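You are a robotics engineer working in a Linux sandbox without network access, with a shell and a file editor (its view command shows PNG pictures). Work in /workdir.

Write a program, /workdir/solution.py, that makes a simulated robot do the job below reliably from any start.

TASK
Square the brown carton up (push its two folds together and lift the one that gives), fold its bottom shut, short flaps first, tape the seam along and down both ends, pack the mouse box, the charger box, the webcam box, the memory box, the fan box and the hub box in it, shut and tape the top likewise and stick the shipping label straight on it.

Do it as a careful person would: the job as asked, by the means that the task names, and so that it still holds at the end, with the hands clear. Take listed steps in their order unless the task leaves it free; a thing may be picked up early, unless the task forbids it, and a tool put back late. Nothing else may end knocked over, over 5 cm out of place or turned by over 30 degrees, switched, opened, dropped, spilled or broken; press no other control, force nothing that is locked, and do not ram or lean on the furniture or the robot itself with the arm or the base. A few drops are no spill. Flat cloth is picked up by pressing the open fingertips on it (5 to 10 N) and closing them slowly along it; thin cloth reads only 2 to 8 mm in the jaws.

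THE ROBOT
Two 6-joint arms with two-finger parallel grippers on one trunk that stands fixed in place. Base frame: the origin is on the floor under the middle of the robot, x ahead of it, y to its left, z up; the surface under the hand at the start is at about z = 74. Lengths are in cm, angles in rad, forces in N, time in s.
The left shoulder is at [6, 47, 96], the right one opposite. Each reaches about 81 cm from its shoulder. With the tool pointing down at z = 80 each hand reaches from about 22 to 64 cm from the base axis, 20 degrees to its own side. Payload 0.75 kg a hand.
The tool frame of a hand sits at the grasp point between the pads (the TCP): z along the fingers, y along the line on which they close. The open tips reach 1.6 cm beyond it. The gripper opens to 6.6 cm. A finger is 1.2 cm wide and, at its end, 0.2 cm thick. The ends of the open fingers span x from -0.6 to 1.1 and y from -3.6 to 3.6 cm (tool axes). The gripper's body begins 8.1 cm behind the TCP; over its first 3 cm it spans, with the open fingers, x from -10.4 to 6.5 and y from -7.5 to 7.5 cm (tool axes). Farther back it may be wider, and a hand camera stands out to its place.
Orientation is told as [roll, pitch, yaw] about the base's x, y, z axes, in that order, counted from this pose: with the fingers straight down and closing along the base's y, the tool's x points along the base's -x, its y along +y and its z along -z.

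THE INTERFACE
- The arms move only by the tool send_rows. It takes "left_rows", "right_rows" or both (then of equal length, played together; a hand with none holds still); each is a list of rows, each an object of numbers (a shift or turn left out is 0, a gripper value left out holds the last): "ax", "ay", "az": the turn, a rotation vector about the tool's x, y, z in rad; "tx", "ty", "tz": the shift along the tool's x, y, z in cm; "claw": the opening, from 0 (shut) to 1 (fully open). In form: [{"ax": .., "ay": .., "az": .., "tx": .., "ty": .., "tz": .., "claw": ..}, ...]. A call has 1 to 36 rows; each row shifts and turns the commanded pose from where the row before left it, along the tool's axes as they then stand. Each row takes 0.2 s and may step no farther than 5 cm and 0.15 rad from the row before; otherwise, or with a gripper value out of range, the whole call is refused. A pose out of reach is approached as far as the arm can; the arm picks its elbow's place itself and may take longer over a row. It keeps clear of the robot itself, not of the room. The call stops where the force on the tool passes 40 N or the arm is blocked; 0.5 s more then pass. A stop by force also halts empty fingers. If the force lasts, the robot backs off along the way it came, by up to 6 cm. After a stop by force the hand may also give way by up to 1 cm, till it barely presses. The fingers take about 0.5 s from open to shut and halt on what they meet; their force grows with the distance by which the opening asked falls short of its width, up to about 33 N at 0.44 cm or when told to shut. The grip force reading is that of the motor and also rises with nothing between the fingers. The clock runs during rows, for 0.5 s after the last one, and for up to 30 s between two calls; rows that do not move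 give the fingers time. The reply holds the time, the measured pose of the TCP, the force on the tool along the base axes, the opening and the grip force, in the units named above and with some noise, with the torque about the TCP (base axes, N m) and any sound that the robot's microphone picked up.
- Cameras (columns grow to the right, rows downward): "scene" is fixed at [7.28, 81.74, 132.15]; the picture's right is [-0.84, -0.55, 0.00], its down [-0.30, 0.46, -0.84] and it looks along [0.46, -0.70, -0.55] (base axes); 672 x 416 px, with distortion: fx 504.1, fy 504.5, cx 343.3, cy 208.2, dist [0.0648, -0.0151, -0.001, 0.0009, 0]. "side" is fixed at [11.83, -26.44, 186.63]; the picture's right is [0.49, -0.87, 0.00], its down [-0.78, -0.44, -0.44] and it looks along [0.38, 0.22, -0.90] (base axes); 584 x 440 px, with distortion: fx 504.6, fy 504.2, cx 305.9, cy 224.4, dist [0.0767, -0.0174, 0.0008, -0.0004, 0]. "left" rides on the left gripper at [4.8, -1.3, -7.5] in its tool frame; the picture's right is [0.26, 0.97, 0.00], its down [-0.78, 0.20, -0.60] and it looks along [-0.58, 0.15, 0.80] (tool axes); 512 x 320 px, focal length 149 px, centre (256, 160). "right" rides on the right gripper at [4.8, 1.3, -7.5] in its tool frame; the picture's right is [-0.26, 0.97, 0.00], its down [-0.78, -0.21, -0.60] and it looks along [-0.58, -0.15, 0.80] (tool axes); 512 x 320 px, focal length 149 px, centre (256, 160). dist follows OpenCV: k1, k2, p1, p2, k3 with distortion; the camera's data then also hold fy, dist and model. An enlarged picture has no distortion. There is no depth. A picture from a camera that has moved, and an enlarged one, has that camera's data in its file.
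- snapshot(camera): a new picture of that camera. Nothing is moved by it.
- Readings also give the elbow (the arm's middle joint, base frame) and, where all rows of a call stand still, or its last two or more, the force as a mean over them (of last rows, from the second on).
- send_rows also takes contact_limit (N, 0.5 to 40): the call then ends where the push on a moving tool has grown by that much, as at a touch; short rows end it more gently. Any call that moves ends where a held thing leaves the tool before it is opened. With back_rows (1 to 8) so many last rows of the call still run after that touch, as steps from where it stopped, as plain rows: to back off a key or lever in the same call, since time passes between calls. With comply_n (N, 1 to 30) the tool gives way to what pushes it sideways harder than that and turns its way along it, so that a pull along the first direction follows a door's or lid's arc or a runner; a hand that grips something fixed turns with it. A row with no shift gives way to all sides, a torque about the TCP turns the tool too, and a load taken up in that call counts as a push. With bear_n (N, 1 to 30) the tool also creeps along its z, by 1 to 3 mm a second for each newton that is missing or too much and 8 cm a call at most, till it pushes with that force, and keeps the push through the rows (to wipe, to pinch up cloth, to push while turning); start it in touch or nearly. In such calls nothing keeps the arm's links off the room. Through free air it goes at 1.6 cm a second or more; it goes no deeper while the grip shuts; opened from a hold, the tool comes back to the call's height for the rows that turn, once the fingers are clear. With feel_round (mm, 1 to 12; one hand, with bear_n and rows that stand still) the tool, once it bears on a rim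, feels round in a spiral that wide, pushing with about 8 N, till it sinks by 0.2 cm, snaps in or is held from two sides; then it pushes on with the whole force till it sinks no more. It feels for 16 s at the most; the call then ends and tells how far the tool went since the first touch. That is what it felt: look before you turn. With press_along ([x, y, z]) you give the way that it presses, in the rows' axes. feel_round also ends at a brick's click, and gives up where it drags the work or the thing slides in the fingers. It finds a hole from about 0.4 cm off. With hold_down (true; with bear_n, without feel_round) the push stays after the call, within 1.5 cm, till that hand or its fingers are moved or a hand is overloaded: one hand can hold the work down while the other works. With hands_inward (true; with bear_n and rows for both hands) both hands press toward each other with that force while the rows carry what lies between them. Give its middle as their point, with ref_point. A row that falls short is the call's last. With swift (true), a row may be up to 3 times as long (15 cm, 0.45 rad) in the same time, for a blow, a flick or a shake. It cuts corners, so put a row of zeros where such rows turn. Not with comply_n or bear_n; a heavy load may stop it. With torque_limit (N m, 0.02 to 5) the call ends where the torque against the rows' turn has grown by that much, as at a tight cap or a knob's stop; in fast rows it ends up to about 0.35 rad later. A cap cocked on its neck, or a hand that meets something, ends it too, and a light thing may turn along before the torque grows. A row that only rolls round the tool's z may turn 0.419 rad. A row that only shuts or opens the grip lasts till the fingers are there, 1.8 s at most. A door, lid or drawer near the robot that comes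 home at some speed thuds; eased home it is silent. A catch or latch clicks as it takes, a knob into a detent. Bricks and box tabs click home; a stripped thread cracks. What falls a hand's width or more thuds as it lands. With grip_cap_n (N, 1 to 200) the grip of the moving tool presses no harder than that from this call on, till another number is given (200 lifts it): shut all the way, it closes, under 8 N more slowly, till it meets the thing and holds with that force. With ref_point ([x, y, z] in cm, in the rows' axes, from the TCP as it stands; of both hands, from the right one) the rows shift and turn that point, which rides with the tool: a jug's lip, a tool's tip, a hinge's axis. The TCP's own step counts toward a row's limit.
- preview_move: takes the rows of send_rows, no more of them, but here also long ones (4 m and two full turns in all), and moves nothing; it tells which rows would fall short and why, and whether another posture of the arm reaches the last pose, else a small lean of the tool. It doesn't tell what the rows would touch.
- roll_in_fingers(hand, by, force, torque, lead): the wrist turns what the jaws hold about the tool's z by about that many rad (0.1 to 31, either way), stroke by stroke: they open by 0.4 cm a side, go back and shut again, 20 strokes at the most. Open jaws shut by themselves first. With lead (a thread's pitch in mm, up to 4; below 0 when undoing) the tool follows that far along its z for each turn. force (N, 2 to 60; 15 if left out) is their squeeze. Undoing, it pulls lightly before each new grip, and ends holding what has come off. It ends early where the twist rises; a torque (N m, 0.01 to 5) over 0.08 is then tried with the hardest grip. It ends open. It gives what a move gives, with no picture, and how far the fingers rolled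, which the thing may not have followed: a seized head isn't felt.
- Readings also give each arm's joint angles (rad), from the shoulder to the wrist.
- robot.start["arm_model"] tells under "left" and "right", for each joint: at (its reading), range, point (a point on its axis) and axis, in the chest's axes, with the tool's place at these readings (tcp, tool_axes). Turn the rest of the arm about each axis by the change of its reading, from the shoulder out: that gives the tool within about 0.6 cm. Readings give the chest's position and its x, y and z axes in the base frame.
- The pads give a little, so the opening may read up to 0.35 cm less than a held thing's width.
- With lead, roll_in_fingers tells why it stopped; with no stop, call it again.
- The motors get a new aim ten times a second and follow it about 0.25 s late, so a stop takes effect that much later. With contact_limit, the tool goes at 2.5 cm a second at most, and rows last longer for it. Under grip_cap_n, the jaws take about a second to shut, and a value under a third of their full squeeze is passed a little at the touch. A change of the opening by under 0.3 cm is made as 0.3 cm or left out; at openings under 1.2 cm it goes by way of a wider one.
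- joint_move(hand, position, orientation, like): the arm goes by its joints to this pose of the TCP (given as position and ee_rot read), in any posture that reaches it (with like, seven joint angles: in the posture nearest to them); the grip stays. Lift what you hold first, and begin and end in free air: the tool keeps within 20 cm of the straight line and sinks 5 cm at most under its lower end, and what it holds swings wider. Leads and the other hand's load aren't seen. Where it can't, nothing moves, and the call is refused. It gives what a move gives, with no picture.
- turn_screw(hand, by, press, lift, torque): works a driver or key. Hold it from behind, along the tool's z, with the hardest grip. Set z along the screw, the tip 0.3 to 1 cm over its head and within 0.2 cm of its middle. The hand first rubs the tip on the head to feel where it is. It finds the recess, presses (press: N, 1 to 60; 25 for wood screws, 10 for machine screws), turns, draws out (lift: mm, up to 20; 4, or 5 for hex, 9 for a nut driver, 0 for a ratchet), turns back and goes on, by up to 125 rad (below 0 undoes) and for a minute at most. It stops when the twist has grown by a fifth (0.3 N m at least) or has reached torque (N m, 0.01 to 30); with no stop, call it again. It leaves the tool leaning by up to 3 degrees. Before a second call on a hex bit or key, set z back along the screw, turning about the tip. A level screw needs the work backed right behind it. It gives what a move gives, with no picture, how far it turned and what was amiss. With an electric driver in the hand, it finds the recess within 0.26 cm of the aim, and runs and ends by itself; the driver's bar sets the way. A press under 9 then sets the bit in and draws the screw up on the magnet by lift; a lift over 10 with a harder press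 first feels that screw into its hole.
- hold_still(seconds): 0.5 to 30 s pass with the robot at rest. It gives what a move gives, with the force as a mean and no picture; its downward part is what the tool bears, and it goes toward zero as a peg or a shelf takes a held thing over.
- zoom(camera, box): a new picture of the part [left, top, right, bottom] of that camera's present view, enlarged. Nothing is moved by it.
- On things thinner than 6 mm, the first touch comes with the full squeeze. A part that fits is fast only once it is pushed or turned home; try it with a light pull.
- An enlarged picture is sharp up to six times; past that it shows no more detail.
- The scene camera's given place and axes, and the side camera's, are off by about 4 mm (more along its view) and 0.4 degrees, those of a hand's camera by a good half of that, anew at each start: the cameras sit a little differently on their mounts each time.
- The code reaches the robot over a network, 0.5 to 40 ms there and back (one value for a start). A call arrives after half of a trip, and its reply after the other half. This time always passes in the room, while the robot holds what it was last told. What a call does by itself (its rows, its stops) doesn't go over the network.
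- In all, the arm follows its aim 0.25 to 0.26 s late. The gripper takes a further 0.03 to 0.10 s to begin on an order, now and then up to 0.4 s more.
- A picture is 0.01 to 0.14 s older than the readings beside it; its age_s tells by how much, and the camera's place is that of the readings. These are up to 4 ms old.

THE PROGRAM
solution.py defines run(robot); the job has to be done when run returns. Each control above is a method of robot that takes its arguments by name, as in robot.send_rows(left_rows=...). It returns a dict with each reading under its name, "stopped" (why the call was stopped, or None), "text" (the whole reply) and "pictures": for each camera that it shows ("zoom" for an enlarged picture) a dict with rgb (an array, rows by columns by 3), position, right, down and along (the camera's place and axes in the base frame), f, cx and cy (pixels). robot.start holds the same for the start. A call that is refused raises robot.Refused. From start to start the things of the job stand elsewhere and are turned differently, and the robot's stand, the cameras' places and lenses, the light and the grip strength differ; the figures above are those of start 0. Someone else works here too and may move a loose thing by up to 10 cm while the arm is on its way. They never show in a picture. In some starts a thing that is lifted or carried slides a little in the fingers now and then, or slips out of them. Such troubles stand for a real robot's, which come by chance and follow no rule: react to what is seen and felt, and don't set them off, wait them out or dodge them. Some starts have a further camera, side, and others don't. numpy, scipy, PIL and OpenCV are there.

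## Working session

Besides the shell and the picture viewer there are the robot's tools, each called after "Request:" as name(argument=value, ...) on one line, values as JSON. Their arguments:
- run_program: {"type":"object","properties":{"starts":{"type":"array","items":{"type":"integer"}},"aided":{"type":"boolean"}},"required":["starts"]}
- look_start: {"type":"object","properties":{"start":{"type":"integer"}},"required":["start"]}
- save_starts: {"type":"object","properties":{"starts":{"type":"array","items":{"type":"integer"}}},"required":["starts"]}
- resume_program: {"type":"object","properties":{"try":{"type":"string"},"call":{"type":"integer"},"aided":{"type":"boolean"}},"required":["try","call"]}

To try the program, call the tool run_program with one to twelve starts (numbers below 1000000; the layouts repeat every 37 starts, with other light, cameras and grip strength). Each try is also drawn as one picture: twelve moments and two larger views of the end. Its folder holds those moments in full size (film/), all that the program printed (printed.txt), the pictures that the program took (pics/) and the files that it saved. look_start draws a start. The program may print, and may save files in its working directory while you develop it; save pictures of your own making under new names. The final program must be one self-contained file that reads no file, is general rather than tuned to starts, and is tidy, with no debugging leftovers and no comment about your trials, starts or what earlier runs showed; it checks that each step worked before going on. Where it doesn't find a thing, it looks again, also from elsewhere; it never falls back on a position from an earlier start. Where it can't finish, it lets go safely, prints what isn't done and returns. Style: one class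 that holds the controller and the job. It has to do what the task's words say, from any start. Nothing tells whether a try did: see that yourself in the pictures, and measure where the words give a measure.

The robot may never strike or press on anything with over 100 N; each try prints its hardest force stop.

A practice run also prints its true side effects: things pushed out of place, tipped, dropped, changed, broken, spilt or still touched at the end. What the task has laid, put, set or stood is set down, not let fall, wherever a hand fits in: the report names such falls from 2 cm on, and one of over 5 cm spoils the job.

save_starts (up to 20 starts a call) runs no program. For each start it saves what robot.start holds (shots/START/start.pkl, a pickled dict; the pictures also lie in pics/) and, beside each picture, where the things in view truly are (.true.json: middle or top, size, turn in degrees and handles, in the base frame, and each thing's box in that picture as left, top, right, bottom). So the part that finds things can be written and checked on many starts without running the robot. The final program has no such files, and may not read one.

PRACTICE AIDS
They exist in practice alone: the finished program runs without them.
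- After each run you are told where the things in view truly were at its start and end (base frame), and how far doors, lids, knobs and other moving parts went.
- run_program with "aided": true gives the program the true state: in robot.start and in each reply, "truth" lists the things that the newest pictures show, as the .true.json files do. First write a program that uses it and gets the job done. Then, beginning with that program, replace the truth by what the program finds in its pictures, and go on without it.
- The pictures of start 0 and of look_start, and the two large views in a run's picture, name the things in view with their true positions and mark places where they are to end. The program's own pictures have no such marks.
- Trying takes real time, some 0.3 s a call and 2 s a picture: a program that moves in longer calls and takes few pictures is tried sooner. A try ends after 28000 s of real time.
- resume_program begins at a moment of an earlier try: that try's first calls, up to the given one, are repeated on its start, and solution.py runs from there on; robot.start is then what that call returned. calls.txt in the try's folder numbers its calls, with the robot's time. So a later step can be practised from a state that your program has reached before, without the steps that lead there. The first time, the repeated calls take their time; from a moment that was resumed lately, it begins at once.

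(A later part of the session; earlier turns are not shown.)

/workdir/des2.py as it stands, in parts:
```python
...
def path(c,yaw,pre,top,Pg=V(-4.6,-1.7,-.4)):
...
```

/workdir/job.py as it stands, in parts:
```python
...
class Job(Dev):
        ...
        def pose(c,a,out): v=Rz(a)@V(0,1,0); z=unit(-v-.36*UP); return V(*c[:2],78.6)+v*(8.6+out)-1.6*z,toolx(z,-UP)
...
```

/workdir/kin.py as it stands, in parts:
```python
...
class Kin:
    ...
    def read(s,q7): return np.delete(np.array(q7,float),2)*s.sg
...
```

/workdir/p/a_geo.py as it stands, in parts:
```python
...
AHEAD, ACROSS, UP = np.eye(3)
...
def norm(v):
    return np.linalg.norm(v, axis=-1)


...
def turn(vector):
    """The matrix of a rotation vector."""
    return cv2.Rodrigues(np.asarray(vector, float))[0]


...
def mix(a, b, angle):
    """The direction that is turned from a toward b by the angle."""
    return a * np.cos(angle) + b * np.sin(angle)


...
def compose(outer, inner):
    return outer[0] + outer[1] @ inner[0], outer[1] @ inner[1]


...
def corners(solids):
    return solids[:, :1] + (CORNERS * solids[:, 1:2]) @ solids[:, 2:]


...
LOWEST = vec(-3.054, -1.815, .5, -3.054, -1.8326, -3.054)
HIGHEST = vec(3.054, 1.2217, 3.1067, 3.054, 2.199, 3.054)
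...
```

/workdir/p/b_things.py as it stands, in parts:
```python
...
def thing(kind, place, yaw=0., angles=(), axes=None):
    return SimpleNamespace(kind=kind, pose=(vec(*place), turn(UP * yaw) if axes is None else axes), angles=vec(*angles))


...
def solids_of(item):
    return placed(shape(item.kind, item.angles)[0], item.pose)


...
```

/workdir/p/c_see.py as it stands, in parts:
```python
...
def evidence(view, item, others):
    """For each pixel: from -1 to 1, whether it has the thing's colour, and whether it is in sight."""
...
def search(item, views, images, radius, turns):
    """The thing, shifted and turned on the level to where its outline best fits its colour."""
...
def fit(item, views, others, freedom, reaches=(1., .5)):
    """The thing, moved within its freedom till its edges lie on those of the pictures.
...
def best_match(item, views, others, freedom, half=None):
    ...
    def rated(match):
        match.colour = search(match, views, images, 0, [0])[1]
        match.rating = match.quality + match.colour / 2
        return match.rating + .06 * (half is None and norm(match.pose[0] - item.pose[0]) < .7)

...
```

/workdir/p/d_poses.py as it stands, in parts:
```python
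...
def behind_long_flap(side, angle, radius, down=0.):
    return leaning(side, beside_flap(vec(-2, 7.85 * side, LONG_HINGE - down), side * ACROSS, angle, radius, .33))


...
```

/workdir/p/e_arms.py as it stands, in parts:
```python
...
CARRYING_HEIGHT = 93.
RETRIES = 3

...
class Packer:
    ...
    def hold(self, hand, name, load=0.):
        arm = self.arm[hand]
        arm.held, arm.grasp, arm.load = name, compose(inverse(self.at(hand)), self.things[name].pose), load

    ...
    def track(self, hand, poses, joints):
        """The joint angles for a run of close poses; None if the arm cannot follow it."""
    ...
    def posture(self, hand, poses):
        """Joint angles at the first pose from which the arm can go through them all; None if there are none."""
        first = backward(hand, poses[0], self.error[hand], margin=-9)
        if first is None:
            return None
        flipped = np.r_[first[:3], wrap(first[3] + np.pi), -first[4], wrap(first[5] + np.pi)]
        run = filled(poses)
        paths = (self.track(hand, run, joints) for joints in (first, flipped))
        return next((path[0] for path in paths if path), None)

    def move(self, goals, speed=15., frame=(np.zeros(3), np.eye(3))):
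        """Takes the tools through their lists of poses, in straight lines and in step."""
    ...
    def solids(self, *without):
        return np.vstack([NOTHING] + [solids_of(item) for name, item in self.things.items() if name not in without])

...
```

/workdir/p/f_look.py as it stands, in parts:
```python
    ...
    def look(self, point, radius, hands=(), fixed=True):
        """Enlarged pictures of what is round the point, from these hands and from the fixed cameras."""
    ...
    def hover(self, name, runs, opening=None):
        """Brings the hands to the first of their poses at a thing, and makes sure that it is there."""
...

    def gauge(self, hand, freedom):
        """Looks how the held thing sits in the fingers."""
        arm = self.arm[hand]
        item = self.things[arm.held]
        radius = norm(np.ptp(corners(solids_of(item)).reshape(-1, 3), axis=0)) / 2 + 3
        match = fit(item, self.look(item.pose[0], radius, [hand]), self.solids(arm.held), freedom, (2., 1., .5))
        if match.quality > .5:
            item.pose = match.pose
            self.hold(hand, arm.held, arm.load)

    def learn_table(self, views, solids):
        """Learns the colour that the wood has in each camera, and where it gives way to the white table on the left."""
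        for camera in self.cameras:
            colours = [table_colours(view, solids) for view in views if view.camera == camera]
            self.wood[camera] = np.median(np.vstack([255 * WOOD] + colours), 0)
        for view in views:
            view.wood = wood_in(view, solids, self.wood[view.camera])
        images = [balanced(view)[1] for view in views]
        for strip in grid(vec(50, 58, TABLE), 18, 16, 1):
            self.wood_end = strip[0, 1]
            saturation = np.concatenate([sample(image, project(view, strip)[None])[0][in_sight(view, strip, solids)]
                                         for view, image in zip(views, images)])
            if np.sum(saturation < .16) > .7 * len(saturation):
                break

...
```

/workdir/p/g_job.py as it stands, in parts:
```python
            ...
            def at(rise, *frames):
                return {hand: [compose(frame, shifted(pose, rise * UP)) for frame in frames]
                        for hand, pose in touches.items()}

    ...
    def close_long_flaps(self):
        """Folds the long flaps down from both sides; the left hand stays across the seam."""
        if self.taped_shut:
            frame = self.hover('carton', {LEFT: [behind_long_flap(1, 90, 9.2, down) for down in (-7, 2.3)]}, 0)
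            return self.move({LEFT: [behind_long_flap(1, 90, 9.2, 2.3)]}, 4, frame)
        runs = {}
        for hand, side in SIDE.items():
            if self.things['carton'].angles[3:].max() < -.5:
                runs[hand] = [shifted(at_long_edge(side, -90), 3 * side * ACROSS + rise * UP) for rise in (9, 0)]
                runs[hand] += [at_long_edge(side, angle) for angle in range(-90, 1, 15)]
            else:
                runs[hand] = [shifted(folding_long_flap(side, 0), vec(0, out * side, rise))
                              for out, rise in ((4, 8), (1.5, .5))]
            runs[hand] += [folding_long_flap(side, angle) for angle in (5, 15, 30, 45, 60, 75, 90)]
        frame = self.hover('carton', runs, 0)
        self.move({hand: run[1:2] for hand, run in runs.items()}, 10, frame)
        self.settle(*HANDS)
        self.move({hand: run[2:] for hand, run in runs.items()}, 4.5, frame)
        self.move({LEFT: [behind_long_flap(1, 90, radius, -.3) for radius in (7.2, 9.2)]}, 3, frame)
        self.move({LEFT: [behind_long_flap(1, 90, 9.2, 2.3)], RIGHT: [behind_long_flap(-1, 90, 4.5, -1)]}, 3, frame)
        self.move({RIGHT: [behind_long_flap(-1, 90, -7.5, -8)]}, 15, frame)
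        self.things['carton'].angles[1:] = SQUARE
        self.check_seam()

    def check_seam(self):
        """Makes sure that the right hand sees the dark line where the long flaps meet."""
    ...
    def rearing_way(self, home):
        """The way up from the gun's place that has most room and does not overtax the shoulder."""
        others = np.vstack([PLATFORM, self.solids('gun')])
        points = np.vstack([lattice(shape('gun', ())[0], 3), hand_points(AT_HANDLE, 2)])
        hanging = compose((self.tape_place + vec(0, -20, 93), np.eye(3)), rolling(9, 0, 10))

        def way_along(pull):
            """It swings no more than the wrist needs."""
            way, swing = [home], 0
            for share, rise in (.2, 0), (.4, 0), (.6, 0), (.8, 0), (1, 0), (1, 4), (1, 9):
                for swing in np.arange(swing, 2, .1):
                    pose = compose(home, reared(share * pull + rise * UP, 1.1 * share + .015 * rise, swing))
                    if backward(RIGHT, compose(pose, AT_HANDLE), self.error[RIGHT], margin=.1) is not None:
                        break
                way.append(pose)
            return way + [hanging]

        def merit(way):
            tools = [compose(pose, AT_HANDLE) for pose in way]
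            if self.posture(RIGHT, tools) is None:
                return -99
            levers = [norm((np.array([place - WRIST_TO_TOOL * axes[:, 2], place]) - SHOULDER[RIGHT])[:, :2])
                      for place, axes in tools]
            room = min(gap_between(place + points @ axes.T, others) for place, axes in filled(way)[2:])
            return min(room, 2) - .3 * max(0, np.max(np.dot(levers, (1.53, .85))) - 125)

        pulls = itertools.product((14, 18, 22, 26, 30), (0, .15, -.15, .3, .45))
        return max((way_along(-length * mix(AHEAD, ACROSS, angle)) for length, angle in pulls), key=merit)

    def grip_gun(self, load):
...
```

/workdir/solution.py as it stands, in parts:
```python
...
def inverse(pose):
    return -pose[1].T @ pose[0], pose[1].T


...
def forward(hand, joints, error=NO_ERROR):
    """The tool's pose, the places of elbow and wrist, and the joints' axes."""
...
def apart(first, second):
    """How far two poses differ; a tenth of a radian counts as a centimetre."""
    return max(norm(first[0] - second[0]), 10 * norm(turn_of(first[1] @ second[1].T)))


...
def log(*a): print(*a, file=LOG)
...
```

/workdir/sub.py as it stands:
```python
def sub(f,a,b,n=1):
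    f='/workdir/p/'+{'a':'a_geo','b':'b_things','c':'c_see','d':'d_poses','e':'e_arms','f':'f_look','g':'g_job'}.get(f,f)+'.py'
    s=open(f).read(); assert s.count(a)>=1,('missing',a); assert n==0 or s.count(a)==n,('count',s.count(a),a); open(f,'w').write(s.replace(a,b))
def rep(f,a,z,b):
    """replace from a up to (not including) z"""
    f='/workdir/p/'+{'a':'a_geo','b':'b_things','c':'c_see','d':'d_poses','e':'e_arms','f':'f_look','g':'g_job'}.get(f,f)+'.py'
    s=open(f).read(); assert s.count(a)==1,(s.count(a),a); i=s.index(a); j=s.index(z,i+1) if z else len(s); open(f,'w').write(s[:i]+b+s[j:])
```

```bash
cd /workdir && sed -n 1,249p p/a_geo.py | sed -n 1,30p; grep -n "def backward" -A48 p/a_geo.py; cat dryall sub.py; cat dry2.py | head -80; ls runs | tail -40; df -h . | tail -1; nproc
```

```text
"""Sets up a carton, packs six boxes in it, tapes it shut and labels it.

Lengths are in cm. A pose is a pair of a place and a matrix whose columns are its axes.
"""
import contextlib
import copy
import functools
import itertools
import re
from types import SimpleNamespace

import cv2
import numpy as np
from scipy.spatial.transform import Rotation

HANDS = LEFT, RIGHT = 'left', 'right'
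SIDE = {LEFT: 1, RIGHT: -1}
AHEAD, ACROSS, UP = np.eye(3)
DOWNWARD = np.diag([-1., 1., -1.])
TABLE = 74.
TIP = 1.6
FULL_OPENING = 6.6
NOTHING = np.zeros((0, 5, 3))


# ---------------------------------------------------------------- geometry

def vec(*values):
    return np.array(values, float)

192:def backward(hand, pose, error, near=None, margin=.03):
193-    """The joints for a pose, in the posture nearest to the given joints; None if it is out of reach."""
194-    base = turn(error[9:12])
195-    wrist = base.T @ (pose[0] - WRIST_TO_TOOL * pose[1][:, 2] - SHOULDER[hand] - error[6:9])
196-    span = norm(wrist)
197-    if not 5 < span < UPPER_ARM + FOREARM - .15:
198-        return None
199-    lean = np.arctan2(norm(wrist[:2]), wrist[2])
200-    upper = lean - np.arccos((UPPER_ARM ** 2 + span ** 2 - FOREARM ** 2) / (2 * UPPER_ARM * span)) - ELBOW_OFFSET
201-    lower = lean + np.arccos((FOREARM ** 2 + span ** 2 - UPPER_ARM ** 2) / (2 * FOREARM * span))
202-    end = (base @ turn(UP * heading(wrist)) @ turn(ACROSS * (lower - np.pi / 2))).T @ pose[1] @ FLANGE.T
203-    roll, pitch = np.arctan2(end[1, 0], -end[2, 0]), np.arccos(np.clip(end[0, 0], -1, 1))
204-    spin = np.arctan2(end[0, 1], end[0, 2])
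205-    postures = [vec(heading(wrist), upper, lower - upper, *rest) - error[:6]
206-                for rest in ((roll, pitch, spin), (wrap(roll + np.pi), -pitch, wrap(spin + np.pi)))]
207-    joints = postures[0]
208-    if near is not None:
209-        for posture in postures:
210-            posture[3::2] = near[3::2] + wrap(posture[3::2] - near[3::2])
211-        joints = min(postures, key=lambda posture: np.abs(posture - near).sum())
212-    return joints if (joints > LOWEST + margin).all() and (joints < HIGHEST - margin).all() else None
213-
214-
215-def sag_and_friction(hand, joints, load):
216-    """How far the soft joints hang from their aim, and how far they trail it."""
217-    (tool, axes), elbow, wrist, spins = forward(hand, joints)
218-    pivots = np.array([SHOULDER[hand], SHOULDER[hand], elbow, wrist, wrist, wrist])
219-
220-    def levers(point):
221-        return (np.cross(UP, point - pivots) * spins).sum(1) / 30
222-
223-    gripper = levers(wrist + 8 * axes[:, 2])
224-    weight = gripper[1] + levers(wrist)[1] + .7 * levers(elbow)[1]
225-    sag = np.radians([0, .2 + .31 * weight, .35, 2.2 * gripper[3], .9 * gripper[4], 0])
226-    friction = np.radians([.22, .48 + .15 * weight, .48, .27, .3, .22])
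227-    return sag + load * levers(tool) * vec(0, 1, 1, 3, 3, 0) * .0015, friction
228-
229-
230-HAND_BODY = np.array([block((-3.5, -7.5, -11), (2.5, 7.5, -7.5)), block((-11, -2.2, -14.5), (-5.5, 2.2, -9.7)),
231-                      block((-6, -3, -23), (3, 3, -11)), block((4, -2.5, -8.7), (6.3, 2.5, -6.6))])
232-PLATFORM = np.array([block((-30, -62, 80), (18, 62, 83.3))]
233-                    + [block((-1, 40 * side, 83), (13, 54 * side, 100)) for side in (-1, 1)])
234-
235-
236-def finger_solids(opening):
237-    """The tapering fingers as steps, in the tool's axes."""
238-    return np.array([block((-.6 - .29 * back, side * opening / 2, TIP - back - 1.1),
239-                           (.6 + .29 * back, side * (opening / 2 + .25 + .27 * back), TIP - back + .9))
240-                     for side in (-1, 1) for back in (.9, 2.9, 4.9, 6.9)])
#!/bin/bash
(python3 dry2.py $(seq 0 2 36) > /tmp/a.txt &  python3 dry2.py $(seq 1 2 36) > /tmp/b.txt; wait); sort -n /tmp/a.txt /tmp/b.txt | sed -E 's/calls [0-9]+ rows [0-9]+ [0-9]+s//' | grep -vE '^[0-9]+ ok y0 [0-9]+ *$' | cut -c1-250
def sub(f,a,b,n=1):
    f='/workdir/p/'+{'a':'a_geo','b':'b_things','c':'c_see','d':'d_poses','e':'e_arms','f':'f_look','g':'g_job'}.get(f,f)+'.py'
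    s=open(f).read(); assert s.count(a)>=1,('missing',a); assert n==0 or s.count(a)==n,('count',s.count(a),a); open(f,'w').write(s.replace(a,b))
def rep(f,a,z,b):
    """replace from a up to (not including) z"""
    f='/workdir/p/'+{'a':'a_geo','b':'b_things','c':'c_see','d':'d_poses','e':'e_arms','f':'f_look','g':'g_job'}.get(f,f)+'.py'
    s=open(f).read(); assert s.count(a)==1,(s.count(a),a); i=s.index(a); j=s.index(z,i+1) if z else len(s); open(f,'w').write(s[:i]+b+s[j:])
"""ideal robot, known things: reach and clearance of the whole job. python3 dry2.py [layouts]"""
import glob,pickle,sys,time,traceback
exec(''.join(open(f).read() for f in sorted(glob.glob('/workdir/p/[a-z]_*.py'))))
np.set_printoptions(precision=2,suppress=True,linewidth=170)
LAY=pickle.load(open('st/layouts.pkl','rb'))
class Fake:
    class Refused(Exception): pass
    def __init__(s,n): s.start=pickle.load(open(f'/workdir/shots/{n}/start.pkl','rb')); s.n=0; s.rows=0; s.w={h:6.6 for h in HANDS}
    def rep(s):
        s.n+=1; r=dict(s.start)
        for h in HANDS: r[h+'_joint angles']=np.insert(s.p.arm[h].wish*MIRROR[h],2,0); r[h+'_width']=s.w[h]
        return r
    def send_rows(s,**kw):
        for h in HANDS:
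            rows=kw.get(h+'_rows')
            if rows and 'claw' in rows[0]:
                s.w[h]=rows[0]['claw']*6.6
                if s.w[h]==0:
                    f=sys._getframe(4); n=f.f_code.co_name
                    if n=='take_box': L=f.f_locals; s.w[h]=BOXES[L['name']][np.abs(L['grasp'][1][:2,1]).argmax()]-.1
                    if n=='pinch': s.w[h]=.23
                    if n=='grip_gun': s.w[h]=2.1
        s.rows+=len(rows or kw['left_rows']); return s.rep()
    def __getattr__(s,k): return lambda **kw: s.rep()
class Dry(Packer):
    def survey(s): s.park(*HANDS); s.things=s.lay; s.wood_end=62; s.lay_out_work()
    def find(s,name,*a): s.robot.n+=2; return s.things[name]
    def gauge(s,*a): pass
    def check_packed(s,*a): pass
    def check_tape(s,*a):
        try: Packer.check_tape(s)
        except RuntimeError as e:
            if "tape" not in str(e): raise
    def feel_roller(s): pass
    def peer(s,*a):
        s.seen=0; Packer.peer(s,*a)
        if not s.seen: s.worst[('peer','r','%.0f'%a[2][0])]=(-1,0)
        return []
    def tape_end(s,side,tilt,torque):
        s.roll(6,(13.3*side,-3.3-.8*side,tilt)); free=s.aim(RIGHT); tw=lambda r:compose(shifted(free,r*UP-1.9*side*AHEAD),(0*UP,turn(UP*side*.5)))
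        pose=s.things['gun'].pose; s.move({RIGHT:[tw(r) for r in ((0,-.5,3) if side>0 else (0,1.5,-2.3))]+[shifted(free,(4.5 if side>0 else 1.2)*UP)]})
    def attempt(s,*a):
        for f in a: f()
        return True
    def look(s,*a,**k): s.seen=1; return []
    def spot(s,name,item,*a,**k): return None if name=='feeder' else item
    def play(s,paths,opening=None):
        f=sys._getframe(1)
        while f.f_code.co_name in('move','move_gun','roll','settle','grip','release','travel','approach','park','hover','close_in','carry_tube','pass_straight_wrist','<listcomp>'): f=f.f_back
        where=f.f_code.co_name
        for i in range(0,max(map(len,paths.values())),2):
            Q={h:paths[h][i] if h in paths else s.arm[h].wish for h in HANDS}
            for h in paths:
                a=s.arm[h]; pose,el,wr,_=forward(h,Q[h]); w=s.width(h); o=RIGHT if h==LEFT else LEFT
                P=hand_points(pose,w); body=P[len(P)-len(BODY_POINTS):]
                G={n:gap_between(P,solids_of(t)) for n,t in s.things.items() if n!=a.held and n!='carton' and not(where=='take_box' and n==f.f_locals['name']) and not(n=='gun' and 'gun' in where) and not(n=='feeder' and 'label' in where) and not (n in BOXES and n==f.f_locals.get('name')) and where!='nudge_to_wall'}
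                G['table']=body[:,2].min()-74; G['plat']=min(gap_between(P,PLATFORM),gap_between(np.linspace(el,wr,7),PLATFORM[:1])-4); G['arm']=gap_between(P,arm_solids(o,Q[o],NO_ERROR,s.width(o)))
                if a.held=='gun':
                    gp=lattice(placed(shape('gun',())[0],compose(pose,a.grasp)),3); G['gun-feeder']=gap_between(gp,solids_of(s.things['feeder'])); G['gun-arm']=gap_between(gp,arm_solids(o,Q[o],NO_ERROR,0))
                    if where not in('tape_seam','tape_end'): G['gun-carton']=gap_between(np.vstack([gp,P]),solids_of(s.things['carton']))
                    G['torque']=132-1.53*norm((wr-SHOULDER[h])[:2])-.85*norm((pose[0]-SHOULDER[h])[:2])+1
                if where in('pack','take_box','set_box_down','peel_label','take_gun','grip_gun'): G['carton']=gap_between(body,solids_of(s.things['carton']))
                G['q5']=abs(Q[h][4])*5 if sys._getframe(1).f_code.co_name=='move' else 9
                for k,g in G.items():
                    key=(where,h[0],k)
                    if g<min(.5,s.worst.get(key,(9,))[0]): s.worst[key]=g,f.f_lineno
        super().play(paths,opening)
for n in [int(a) for a in sys.argv[1:]] or range(37):
    r=Fake(n); p=r.p=Dry(r); p.lay=LAY[n]; p.worst={}; t=time.time()
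    g=p.lay['gun']; k=0
    try: p.work(); end='ok'
    except Exception as e: end='FAIL %s @ %s'%(e,[f'{x.name}:{x.line[:50]}' for x in traceback.extract_tb(e.__traceback__)[2:4]] if not isinstance(e,RuntimeError) else [f'{x.name}:{x.lineno}' for x in traceback.extract_tb(e.__traceback__)[2:]])
    print(n,end,'y0 %.0f'%p.flat_place[0][1],'calls',r.n,'rows',r.rows,'%.0fs'%(time.time()-t),' '.join('%s/%s/%s:%.1f@%d'%(*k,*v) for k,v in p.worst.items()),flush=True)
092_start34
092_start35
093_start10
093_start12
093_start14
093_start18
093_start20
093_start22
093_start25
093_start27
094_start27
095_start27
096_start111
096_start112
096_start113
096_start114
096_start115
096_start116
096_start117
096_start118
097_start200
097_start201
097_start202
097_start203
097_start204
097_start205
097_start206
097_start207
097_start208
097_start209
098_start203
098_start207
098_start208
098_start210
098_start211
098_start212
098_start213
098_start214
098_start215
098_start216
/dev/vda        252G   15G   67G  19% /
2
```

```bash
cd /workdir && cat > /tmp/e1.py <<'EOF'
from sub import *
# 1 rearing
sub('g','''        def way_along(pull):
            """It swings no more than the wrist needs."""
            way, swing = [home], 0
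''','''        def way_along(pull, swing):
            """From that swing on, it swings no more than the wrist needs."""
            way = [home]
''')
sub('g','''        pulls = itertools.product((14, 18, 22, 26, 30), (0, .15, -.15, .3, .45))
        return max((way_along(-length * mix(AHEAD, ACROSS, angle)) for length, angle in pulls), key=merit)
''','''        pulls = itertools.product((0, -.15, -.3), (14, 18, 22, 26, 30), (0, .15, -.15, .3, .45))
        ways = (way_along(-length * mix(AHEAD, ACROSS, angle), swing) for swing, length, angle in pulls)
        return max(ways, key=merit)
''')
# 2 gauge
rep('f','    def gauge(self, hand, freedom):','    def learn_table','''    def gauge(self, hand, freedom):
        """Looks how the held thing sits in the fingers; it may also have pivoted between them."""
        arm = self.arm[hand]
        item, others = self.things[arm.held], self.solids(arm.held)
        radius = norm(np.ptp(corners(solids_of(item)).reshape(-1, 3), axis=0)) / 2 + 3
        views = self.look(item.pose[0], radius, [hand])
        images = [evidence(view, item, others) for view in views]

        def pivoted(angle):
            place, axes = compose(self.at(hand), compose((0 * UP, turn(ACROSS * angle)), arm.grasp))
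            match = fit(thing(item.kind, place, axes=axes), views, others, freedom, (2., 1., .5))
            match.rating = match.quality + search(match, views, images, 0, [0])[1] / 2 + .06 * (angle == 0)
            return match

        match = max(map(pivoted, .09 * np.arange(-5, 6)), key=lambda match: match.rating)
        if match.quality > .5:
            item.pose = match.pose
            self.hold(hand, arm.held, arm.load)

''')
# 3 taped_shut
sub('g','''        if self.taped_shut:
            frame = self.hover('carton', {LEFT: [behind_long_flap(1, 90, 9.2, down) for down in (-7, 2.3)]}, 0)
            return self.move({LEFT: [behind_long_flap(1, 90, 9.2, 2.3)]}, 4, frame)
''','')
sub('g','''        self.check_seam()

''','''        if not self.tape_on_seam:
            self.check_seam()

''')
sub('g','taped_shut','tape_on_seam',0)
sub('e','taped_shut','tape_on_seam',0)
# 4
sub('g','''        self.move({LEFT: [behind_long_flap(1, 90, 9.2, 2.3)], RIGHT: [behind_long_flap(-1, 90, 4.5, -1)]}, 3, frame)
''','''        self.move({LEFT: [behind_long_flap(1, 90, 9.2, down) for down in (.3, 2.3)],
                   RIGHT: [behind_long_flap(-1, 90, radius, down) for radius, down in ((4.3, -.6), (3, -2))]}, 3, frame)
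''')
# 5
sub('e','''        paths = (self.track(hand, run, joints) for joints in (first, flipped))
        return next((path[0] for path in paths if path), None)
''','''        paths = filter(None, (self.track(hand, run, joints) for joints in (first, flipped)))
        return max(paths, key=lambda path: min(.09, np.min([path - LOWEST, HIGHEST - path])), default=[None])[0]
''')
sub('e','RETRIES = 3','RETRIES = 5')
EOF
PYTHONPATH=. python3 /tmp/e1.py && grep -n "LOWEST\b.*=" p/a_geo.py | head -3; ./build keep=1; time ./px rear2; ls runs/*/f*_held.pkl | cut -d/ -f2 | cut -d_ -f1 | uniq -c
```

```text
171:LOWEST = vec(-3.054, -1.815, .5, -3.054, -1.8326, -3.054)
     12 072
     18 083
     20 085
     68 086
    118 088
    208 092
    149 093
    156 096
    186 098
real	0m59.500s
user	0m59.631s
sys	0m0.031s
```

```bash
cd /workdir && cat > x/piv2.py <<'EOF'
import pickle,glob,sys
from solution import *
np.set_printoptions(precision=2,suppress=True,linewidth=200)
def load(f):
    name,item,views,a,others,T=pickle.load(open(f,'rb'))
    for v in views:
        v.rgb=cv2.imdecode(v.rgb,1); v.shades=np.log(v.rgb.astype('f4')+30)
    return name,item,views,a,others,T
n=0; E=[]
for f in sorted(sum((glob.glob('runs/%s/f*_held.pkl'%g) for g in sys.argv[2:]),[])):
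    name,item,views,a,others,T=load(f)
    if sys.argv[1]=='noside': views=[v for v in views if v.camera!='side']
    hv=[v for v in views if v.joints is not None]
    if not hv: continue
    hv=hv[0]; tool=compose(hv.pose,inverse(compose(inverse(forward(hv.camera,hv.joints)[0]),hv.told)))
    grasp=compose(inverse(tool),item.pose); images=[evidence(v,item,others) for v in views]
    out=[]
    for ang in .09*np.arange(-5,6):
        pl,ax=compose(tool,compose((0*UP,turn(ACROSS*ang)),grasp))
        m=fit(thing(item.kind,pl,axes=ax),views,others,a[0],(2.,1.,.5)); m.c=search(m,views,images,0,[0])[1]
        m.rating=m.quality+m.c/2+.06*(ang==0); m.ang=ang; m.tilt=np.degrees(np.arccos(abs(m.pose[1][2,2]))); out.append(m)
    key='red tape gun' if name=='gun' else name+' box'
    if key not in T: continue
    t=T[key]; b=max(out,key=lambda m:m.rating); z=out[5]; tt=t.get('tilt',0) or 0; tt=min(tt,180-tt)
    n+=1; E.append((abs(z.tilt-tt),abs(b.tilt-tt),name=='gun'))
    if apart(b.pose,z.pose)>.4 or abs(b.tilt-tt)>4: print(f[5:-9],name,'T',tt,'| zero q%.2f c%.2f t%.0f'%(z.quality,z.c,z.tilt),'| best %.2f q%.2f c%.2f t%.0f'%(b.ang,b.quality,b.c,b.tilt),'apart %.1f'%apart(b.pose,z.pose),'BAD' if abs(b.tilt-tt)>abs(z.tilt-tt)+1.5 else 'good' if abs(b.tilt-tt)<abs(z.tilt-tt)-1.5 else '',flush=True)
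E=np.array(E); print(n,'gun',np.percentile(E[E[:,2]==1,:2],(50,90,99,100),axis=0).T,'box',np.percentile(E[E[:,2]==0,:2],(50,90,99,100),axis=0).T)
EOF
(time ./px piv2 side '098*' '096*' > /tmp/a.txt 2>&1 & ./px piv2 noside '098*' '093*' > /tmp/b.txt 2>&1; wait); cat /tmp/a.txt; echo; cat /tmp/b.txt
```

```text
096_start111/f0630 gun T 89 | zero q0.98 c0.34 t86 | best -0.09 q1.00 c0.43 t88 apart 1.0 good
096_start113/f0292 gun T 90 | zero q0.78 c0.22 t88 | best -0.45 q0.96 c0.14 t83 apart 5.9 BAD
096_start113/f0297 gun T 90 | zero q0.81 c0.23 t87 | best -0.18 q1.00 c0.28 t89 apart 1.6 good
096_start113/f0627 gun T 84 | zero q0.82 c0.19 t90 | best 0.18 q0.98 c0.29 t80 apart 1.9 
096_start114/f0365 gun T 87 | zero q0.94 c0.11 t86 | best -0.09 q0.93 c0.34 t88 apart 1.2 
096_start116/f0356 gun T 87 | zero q0.86 c0.37 t89 | best -0.09 q0.92 c0.45 t86 apart 0.9 good
096_start116/f0486 hub T 25 | zero q0.79 c0.25 t25 | best 0.18 q1.00 c0.19 t26 apart 1.6 
096_start116/f0582 mouse T 3 | zero q0.78 c0.52 t6 | best 0.27 q0.92 c0.78 t2 apart 1.4 good
096_start116/f0665 gun T 87 | zero q0.77 c0.49 t89 | best 0.09 q0.91 c0.49 t85 apart 0.8 
096_start117/f0315 gun T 89 | zero q0.92 c0.15 t88 | best 0.09 q1.00 c0.22 t82 apart 1.9 BAD
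096_start117/f0506 mouse T 0 | zero q0.86 c0.81 t2 | best -0.09 q0.92 c0.81 t1 apart 0.5 
096_start118/f0239 gun T 87 | zero q0.53 c0.20 t86 | best 0.18 q0.60 c0.32 t78 apart 1.6 BAD
096_start118/f0248 gun T 88 | zero q0.63 c0.27 t88 | best 0.09 q0.80 c0.48 t88 apart 1.8 
096_start118/f0599 gun T 89 | zero q0.97 c0.06 t89 | best 0.36 q1.00 c0.16 t84 apart 3.4 BAD
096_start118/f0645 gun T 84 | zero q0.71 c0.50 t87 | best 0.09 q0.80 c0.46 t83 apart 0.8 good
096_start118/f0683 gun T 86 | zero q1.00 c-0.02 t88 | best 0.09 q0.92 c0.28 t84 apart 1.4 
096_start118/f0689 gun T 87 | zero q0.95 c0.09 t87 | best 0.09 q1.00 c0.24 t85 apart 0.7 BAD
098_start203/f0344 gun T 90 | zero q0.74 c0.29 t89 | best -0.09 q0.76 c0.38 t85 apart 1.0 BAD
098_start208/f0516 fan T 25 | zero q1.00 c0.38 t26 | best 0.09 q1.00 c0.68 t25 apart 1.2 
098_start213/f0477 fan T 25 | zero q0.93 c0.59 t25 | best 0.36 q1.00 c0.63 t28 apart 2.3 BAD
098_start213/f0576 mouse T 1 | zero q0.77 c0.42 t9 | best 0.09 q0.92 c0.78 t1 apart 1.6 good
098_start215/f0286 gun T 72 | zero q0.51 c0.13 t90 | best 0.27 q0.72 c0.39 t73 apart 3.0 good
098_start215/f0301 gun T 75 | zero q0.53 c0.21 t88 | best 0.36 q0.70 c0.34 t69 apart 3.4 good
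098_start215/f0306 gun T 75 | zero q0.56 c0.22 t89 | best 0.27 q0.70 c0.37 t74 apart 2.6 good
098_start215/f0312 gun T 75 | zero q0.54 c0.22 t85 | best 0.36 q0.63 c0.33 t69 apart 2.9 good
098_start215/f0318 gun T 76 | zero q0.53 c0.14 t83 | best 0.27 q0.65 c0.33 t70 apart 2.3 
098_start215/f0335 gun T 87 | zero q0.55 c0.19 t90 | best 0.09 q0.80 c0.41 t87 apart 1.5 good
098_start215/f0347 gun T 80 | zero q0.48 c0.26 t86 | best 0.27 q0.82 c0.49 t79 apart 2.8 good
098_start215/f0379 gun T 86 | zero q0.64 c0.47 t88 | best 0.09 q0.76 c0.43 t86 apart 0.4 good
098_start215/f0430 gun T 88 | zero q0.76 c0.38 t87 | best 0.09 q0.82 c0.42 t88 apart 1.3 
098_start215/f0485 gun T 83 | zero q0.62 c0.34 t88 | best 0.09 q0.77 c0.45 t83 apart 0.9 good
098_start215/f0619 gun T 84 | zero q0.56 c0.31 t88 | best 0.18 q0.78 c0.55 t85 apart 1.5 good
342 gun [[ 0.55  2.15 11.89 17.84]
 [ 0.54  1.72  6.61  8.9 ]] box [[0.4  0.88 3.06 7.8 ]
 [0.4  0.86 1.93 2.91]]

093_start10/f0325 gun T 90 | zero q0.98 c0.09 t90 | best -0.27 q1.00 c0.19 t85 apart 2.2 BAD
093_start10/f0332 gun T 88 | zero q1.00 c0.17 t87 | best -0.09 q1.00 c0.32 t88 apart 0.9 
093_start14/f0262 gun T 89 | zero q0.87 c0.36 t89 | best -0.18 q0.90 c0.46 t86 apart 0.9 BAD
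093_start14/f0302 gun T 90 | zero q0.80 c0.28 t89 | best -0.18 q0.78 c0.45 t88 apart 1.1 
093_start14/f0551 charger T 1 | zero q0.94 c0.48 t5 | best -0.09 q1.00 c0.76 t0 apart 1.0 good
093_start18/f0714 gun T 90 | zero q0.87 c0.16 t89 | best -0.09 q0.90 c0.24 t89 apart 0.5 
093_start18/f0720 gun T 89 | zero q0.90 c0.09 t89 | best -0.09 q0.87 c0.31 t87 apart 1.4 BAD
093_start20/f0299 gun T 89 | zero q0.66 c0.19 t89 | best 0.18 q0.76 c0.38 t88 apart 1.0 
093_start20/f0305 gun T 89 | zero q0.59 c0.16 t90 | best -0.27 q0.68 c0.21 t79 apart 2.2 BAD
093_start20/f0311 gun T 89 | zero q0.59 c0.14 t89 | best -0.36 q0.67 c0.30 t74 apart 3.4 BAD
093_start20/f0340 gun T 89 | zero q0.74 c0.15 t90 | best 0.27 q0.77 c0.32 t87 apart 2.6 
093_start20/f0346 gun T 90 | zero q0.87 c0.37 t88 | best -0.36 q1.00 c0.24 t79 apart 3.8 BAD
093_start25/f0333 gun T 90 | zero q0.71 c0.14 t87 | best 0.27 q0.85 c0.19 t85 apart 3.6 BAD
093_start25/f0339 gun T 90 | zero q0.86 c0.07 t85 | best 0.00 q0.86 c0.07 t85 apart 0.0 
093_start25/f0346 gun T 89 | zero q0.53 c0.08 t88 | best 0.18 q0.84 c0.15 t79 apart 1.8 BAD
093_start25/f0714 gun T 89 | zero q0.58 c0.27 t88 | best -0.45 q0.77 c0.31 t71 apart 3.9 BAD
093_start27/f0291 gun T 88 | zero q0.97 c0.52 t83 | best 0.00 q0.97 c0.52 t83 apart 0.0 
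093_start27/f0328 gun T 88 | zero q0.93 c0.35 t88 | best 0.09 q0.97 c0.44 t87 apart 0.9 
098_start203/f0321 gun T 90 | zero q0.65 c0.30 t87 | best 0.18 q0.79 c0.41 t88 apart 1.0 
098_start203/f0350 gun T 90 | zero q0.80 c0.07 t90 | best 0.36 q0.87 c0.10 t77 apart 3.4 BAD
098_start207/f0327 gun T 89 | zero q0.87 c0.18 t89 | best -0.18 q0.93 c0.31 t84 apart 2.0 BAD
098_start207/f0334 gun T 89 | zero q1.00 c0.15 t89 | best -0.18 q1.00 c0.36 t88 apart 0.8 
098_start208/f0367 gun T 89 | zero q0.70 c0.48 t87 | best 0.09 q0.80 c0.50 t89 apart 1.1 good
098_start208/f0390 gun T 89 | zero q0.74 c0.09 t86 | best 0.18 q0.82 c0.07 t88 apart 3.3 
098_start208/f0396 gun T 89 | zero q0.75 c0.08 t89 | best -0.09 q0.81 c0.15 t84 apart 1.5 BAD
098_start208/f0516 fan T 25 | zero q1.00 c0.38 t26 | best 0.09 q1.00 c0.68 t25 apart 1.2 
098_start208/f0753 gun T 90 | zero q0.80 c0.11 t90 | best -0.18 q0.85 c0.15 t88 apart 0.6 BAD
098_start210/f0741 gun T 90 | zero q0.88 c0.06 t90 | best -0.36 q0.91 c0.28 t80 apart 3.1 BAD
098_start213/f0315 gun T 90 | zero q0.90 c0.51 t86 | best 0.00 q0.90 c0.51 t86 apart 0.0 
098_start213/f0576 mouse T 1 | zero q0.77 c0.41 t9 | best 0.09 q0.92 c0.79 t1 apart 1.6 good
098_start214/f0284 gun T 89 | zero q0.73 c0.35 t89 | best -0.09 q0.77 c0.41 t88 apart 0.9 
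098_start214/f0741 gun T 88 | zero q0.80 c0.38 t89 | best -0.09 q0.89 c0.38 t87 apart 1.7 
098_start215/f0286 gun T 72 | zero q0.60 c0.08 t88 | best 0.45 q0.66 c0.21 t67 apart 3.7 good
098_start215/f0301 gun T 75 | zero q0.71 c0.18 t83 | best 0.00 q0.71 c0.18 t83 apart 0.0 
098_start215/f0306 gun T 75 | zero q0.62 c0.19 t83 | best 0.27 q0.70 c0.16 t77 apart 1.4 good
098_start215/f0312 gun T 75 | zero q0.59 c0.15 t88 | best 0.09 q0.65 c0.18 t79 apart 1.8 good
098_start215/f0318 gun T 76 | zero q0.61 c0.14 t81 | best 0.45 q0.66 c0.24 t63 apart 3.5 BAD
098_start215/f0335 gun T 87 | zero q0.84 c0.17 t89 | best 0.27 q0.88 c0.27 t84 apart 3.4 
098_start215/f0347 gun T 80 | zero q0.61 c0.18 t88 | best 0.27 q0.80 c-0.00 t79 apart 2.7 good
098_start215/f0485 gun T 83 | zero q0.71 c0.44 t89 | best 0.27 q0.79 c0.42 t81 apart 1.5 good
098_start215/f0619 gun T 84 | zero q0.62 c0.37 t90 | best 0.09 q1.00 c0.32 t81 apart 1.5 good
098_start216/f0305 gun T 90 | zero q0.90 c0.47 t89 | best 0.09 q1.00 c0.49 t89 apart 0.4 
098_start216/f0662 gun T 90 | zero q0.93 c0.40 t90 | best 0.09 q1.00 c0.46 t88 apart 0.5 BAD
335 gun [[ 0.69  2.46  8.22 16.08]
 [ 0.77  3.04 13.36 17.87]] box [[0.4  0.96 4.19 7.8 ]
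 [0.39 0.91 1.41 1.79]]
real	1m34.764s
user	1m32.851s
sys	0m0.828s
```

```bash
cd /workdir && python3 - <<'EOF'
s=open('x/piv2.py').read()
s=s.replace("    name,item,views,a,others,T=load(f)\n","""    N=int(f[-13:-9]); L=[l for l in open(f[:-14]+'log.txt') if l.split()[:2]==[str(N),'gauge']]
    if not L or 'tape_end' in L[0]: continue
    who=L[0].split('|')[-1].split()[:2]
    name,item,views,a,others,T=load(f)
""")
s=s.replace("'apart %.1f'%apart(b.pose,z.pose),","'apart %.1f gain %.2f'%(apart(b.pose,z.pose),b.rating-z.rating+.06),who[-1].split(':')[0],")
open('x/piv2.py','w').write(s)
EOF
(./px piv2 side '098*' '096*' '093*' '092*' > /tmp/a.txt 2>&1 & ./px piv2 noside '098*' '096*' '093*' '092*' > /tmp/b.txt 2>&1; wait); cat /tmp/a.txt; echo; cat /tmp/b.txt
```

```text
093_start14/f0551 charger T 1 | zero q0.94 c0.48 t5 | best -0.09 q1.00 c0.76 t0 apart 1.0 gain 0.20 pack good
096_start113/f0627 gun T 84 | zero q0.82 c0.19 t90 | best 0.18 q0.98 c0.29 t80 apart 1.9 gain 0.21 put_gun_back 
096_start114/f0365 gun T 87 | zero q0.94 c0.11 t86 | best -0.09 q0.93 c0.34 t88 apart 1.2 gain 0.10 put_gun_back 
096_start116/f0356 gun T 87 | zero q0.86 c0.37 t89 | best -0.09 q0.92 c0.45 t86 apart 0.9 gain 0.11 tape_seam good
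096_start116/f0486 hub T 25 | zero q0.79 c0.25 t25 | best 0.18 q1.00 c0.19 t26 apart 1.6 gain 0.18 pack 
096_start116/f0582 mouse T 3 | zero q0.78 c0.52 t6 | best 0.27 q0.92 c0.78 t2 apart 1.4 gain 0.26 pack good
096_start116/f0665 gun T 87 | zero q0.77 c0.49 t89 | best 0.09 q0.91 c0.49 t85 apart 0.8 gain 0.14 tape_seam 
096_start117/f0315 gun T 89 | zero q0.92 c0.15 t88 | best 0.09 q1.00 c0.22 t82 apart 1.9 gain 0.11 put_gun_back BAD
096_start117/f0506 mouse T 0 | zero q0.86 c0.81 t2 | best -0.09 q0.92 c0.81 t1 apart 0.5 gain 0.07 pack 
096_start118/f0239 gun T 87 | zero q0.53 c0.20 t86 | best 0.18 q0.60 c0.32 t78 apart 1.6 gain 0.13 tape_seam BAD
096_start118/f0645 gun T 84 | zero q0.71 c0.50 t87 | best 0.09 q0.80 c0.46 t83 apart 0.8 gain 0.07 tape_seam good
096_start118/f0689 gun T 87 | zero q0.95 c0.09 t87 | best 0.09 q1.00 c0.24 t85 apart 0.7 gain 0.13 put_gun_back BAD
098_start208/f0516 fan T 25 | zero q1.00 c0.38 t26 | best 0.09 q1.00 c0.68 t25 apart 1.2 gain 0.15 pack 
098_start213/f0477 fan T 25 | zero q0.93 c0.59 t25 | best 0.36 q1.00 c0.63 t28 apart 2.3 gain 0.08 pack BAD
098_start213/f0576 mouse T 1 | zero q0.77 c0.42 t9 | best 0.09 q0.92 c0.78 t1 apart 1.6 gain 0.33 pack good
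098_start215/f0286 gun T 72 | zero q0.51 c0.13 t90 | best 0.27 q0.72 c0.39 t73 apart 3.0 gain 0.34 tape_seam good
098_start215/f0347 gun T 80 | zero q0.48 c0.26 t86 | best 0.27 q0.82 c0.49 t79 apart 2.8 gain 0.46 put_gun_back good
098_start215/f0379 gun T 86 | zero q0.64 c0.47 t88 | best 0.09 q0.76 c0.43 t86 apart 0.4 gain 0.10 tape_seam good
098_start215/f0430 gun T 88 | zero q0.76 c0.38 t87 | best 0.09 q0.82 c0.42 t88 apart 1.3 gain 0.09 put_gun_back 
098_start215/f0485 gun T 83 | zero q0.62 c0.34 t88 | best 0.09 q0.77 c0.45 t83 apart 0.9 gain 0.21 tape_seam good
098_start215/f0619 gun T 84 | zero q0.56 c0.31 t88 | best 0.18 q0.78 c0.55 t85 apart 1.5 gain 0.33 put_gun_back good
357 gun [[ 0.51  1.51  5.78 17.84]
 [ 0.5   1.34  5.5   8.9 ]] box [[0.39 0.86 2.93 7.8 ]
 [0.39 0.85 1.93 2.91]]

092_start14/f0260 gun T 89 | zero q0.85 c0.36 t88 | best -0.18 q0.86 c0.48 t85 apart 1.3 gain 0.07 tape_seam BAD
092_start14/f0307 gun T 89 | zero q0.91 c0.24 t88 | best -0.18 q0.97 c0.37 t88 apart 1.4 gain 0.12 put_gun_back 
092_start14/f0403 gun T 89 | zero q0.77 c0.19 t87 | best -0.18 q0.81 c0.36 t88 apart 1.6 gain 0.12 put_gun_back 
092_start14/f0598 gun T 89 | zero q0.82 c0.11 t86 | best -0.27 q0.91 c0.30 t89 apart 1.9 gain 0.19 put_gun_back good
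092_start25/f0385 gun T 89 | zero q0.58 c0.20 t88 | best -0.36 q0.77 c0.23 t78 apart 2.8 gain 0.21 put_gun_back BAD
092_start25/f0754 gun T 89 | zero q0.58 c0.20 t89 | best -0.45 q0.94 c0.28 t73 apart 3.4 gain 0.40 put_gun_back BAD
092_start31/f0328 gun T 89 | zero q0.78 c0.18 t89 | best -0.36 q0.97 c0.21 t78 apart 2.5 gain 0.21 put_gun_back BAD
092_start31/f0699 gun T 90 | zero q0.78 c0.26 t88 | best -0.45 q0.92 c0.20 t75 apart 3.1 gain 0.10 put_gun_back BAD
092_start32/f0905 gun T 89 | zero q0.63 c0.20 t85 | best -0.09 q0.95 c0.25 t89 apart 1.2 gain 0.35 put_gun_back good
092_start34/f0338 gun T 89 | zero q0.58 c0.23 t90 | best -0.09 q0.83 c0.20 t88 apart 0.6 gain 0.23 put_gun_back 
092_start34/f0698 gun T 89 | zero q0.59 c0.22 t88 | best -0.45 q0.87 c0.31 t67 apart 4.6 gain 0.33 put_gun_back BAD
093_start10/f0332 gun T 88 | zero q1.00 c0.17 t87 | best -0.09 q1.00 c0.32 t88 apart 0.9 gain 0.07 put_gun_back 
093_start14/f0262 gun T 89 | zero q0.87 c0.36 t89 | best -0.18 q0.90 c0.46 t86 apart 0.9 gain 0.08 tape_seam BAD
093_start14/f0551 charger T 1 | zero q0.94 c0.48 t5 | best -0.09 q1.00 c0.76 t0 apart 1.0 gain 0.20 pack good
093_start25/f0346 gun T 89 | zero q0.53 c0.08 t88 | best 0.18 q0.84 c0.15 t79 apart 1.8 gain 0.34 put_gun_back BAD
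093_start25/f0714 gun T 89 | zero q0.58 c0.27 t88 | best -0.45 q0.77 c0.31 t71 apart 3.9 gain 0.21 put_gun_back BAD
093_start27/f0328 gun T 88 | zero q0.93 c0.35 t88 | best 0.09 q0.97 c0.44 t87 apart 0.9 gain 0.08 put_gun_back 
096_start113/f0627 gun T 84 | zero q0.82 c0.19 t90 | best 0.18 q0.98 c0.29 t80 apart 1.9 gain 0.21 put_gun_back 
096_start114/f0365 gun T 87 | zero q0.94 c0.11 t86 | best -0.09 q0.93 c0.34 t88 apart 1.2 gain 0.10 put_gun_back 
096_start116/f0356 gun T 87 | zero q0.86 c0.37 t89 | best -0.09 q0.92 c0.45 t86 apart 0.9 gain 0.11 tape_seam good
096_start116/f0486 hub T 25 | zero q0.79 c0.25 t25 | best 0.18 q1.00 c0.19 t26 apart 1.6 gain 0.18 pack 
096_start116/f0582 mouse T 3 | zero q0.78 c0.52 t6 | best 0.27 q0.92 c0.78 t2 apart 1.4 gain 0.26 pack good
096_start116/f0665 gun T 87 | zero q0.77 c0.49 t89 | best 0.09 q0.91 c0.49 t85 apart 0.8 gain 0.14 tape_seam 
096_start117/f0315 gun T 89 | zero q0.92 c0.15 t88 | best 0.09 q1.00 c0.22 t82 apart 1.9 gain 0.11 put_gun_back BAD
096_start117/f0506 mouse T 0 | zero q0.86 c0.81 t2 | best -0.09 q0.92 c0.81 t1 apart 0.5 gain 0.07 pack 
096_start118/f0239 gun T 87 | zero q0.53 c0.20 t86 | best 0.18 q0.60 c0.32 t78 apart 1.6 gain 0.13 tape_seam BAD
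096_start118/f0645 gun T 84 | zero q0.71 c0.50 t87 | best 0.09 q0.80 c0.46 t83 apart 0.8 gain 0.07 tape_seam good
096_start118/f0689 gun T 87 | zero q0.95 c0.09 t87 | best 0.09 q1.00 c0.24 t85 apart 0.7 gain 0.13 put_gun_back BAD
098_start207/f0334 gun T 89 | zero q1.00 c0.15 t89 | best -0.18 q1.00 c0.36 t88 apart 0.8 gain 0.10 put_gun_back 
098_start208/f0516 fan T 25 | zero q1.00 c0.38 t26 | best 0.09 q1.00 c0.68 t25 apart 1.2 gain 0.15 pack 
098_start213/f0315 gun T 90 | zero q0.90 c0.51 t86 | best 0.00 q0.90 c0.51 t86 apart 0.0 gain 0.06 tape_seam 
098_start213/f0576 mouse T 1 | zero q0.77 c0.41 t9 | best 0.09 q0.92 c0.79 t1 apart 1.6 gain 0.34 pack good
098_start214/f0284 gun T 89 | zero q0.73 c0.35 t89 | best -0.09 q0.77 c0.41 t88 apart 0.9 gain 0.06 tape_seam 
098_start214/f0741 gun T 88 | zero q0.80 c0.38 t89 | best -0.09 q0.89 c0.38 t87 apart 1.7 gain 0.09 put_gun_back 
098_start215/f0286 gun T 72 | zero q0.60 c0.08 t88 | best 0.45 q0.66 c0.21 t67 apart 3.7 gain 0.13 tape_seam good
098_start215/f0347 gun T 80 | zero q0.61 c0.18 t88 | best 0.27 q0.80 c-0.00 t79 apart 2.7 gain 0.11 put_gun_back good
098_start215/f0485 gun T 83 | zero q0.71 c0.44 t89 | best 0.27 q0.79 c0.42 t81 apart 1.5 gain 0.07 tape_seam good
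098_start215/f0619 gun T 84 | zero q0.62 c0.37 t90 | best 0.09 q1.00 c0.32 t81 apart 1.5 gain 0.35 put_gun_back good
357 gun [[ 0.88  2.38  6.9  16.08]
 [ 0.94  2.59 16.98 21.58]] box [[0.35 0.9  2.93 7.8 ]
 [0.34 0.85 1.44 2.32]]
```

```bash
cd /workdir && cat > /tmp/e1.py <<'EOF'
from sub import *
sub('f','''            match.rating = match.quality + search(match, views, images, 0, [0])[1] / 2 + .06 * (angle == 0)
''','''            colour = search(match, views, images, 0, [0])[1]
            match.rating = match.quality + colour / 2 - (0 if angle == 0 else .14 if colour > .35 else 9)
''')
EOF
PYTHONPATH=. python3 /tmp/e1.py; ./build keep=1; time ./dryall
```

```text
15 ok y0 10  set_box_down/l/fan:0.5@1422
19 ok y0 21  set_box_down/l/q5:0.3@1420 break_open/l/webcam:-0.0@1565
27 ok y0 15  break_open/l/mouse:0.4@1565
28 ok y0 17  bend_past_square/l/plat:0.5@1585
29 ok y0 15  lay_label/l/arm:0.2@2007
36 ok y0 9  peel_label/r/gun:-0.2@1987
real	5m25.445s
user	10m26.422s
sys	0m2.613s
```

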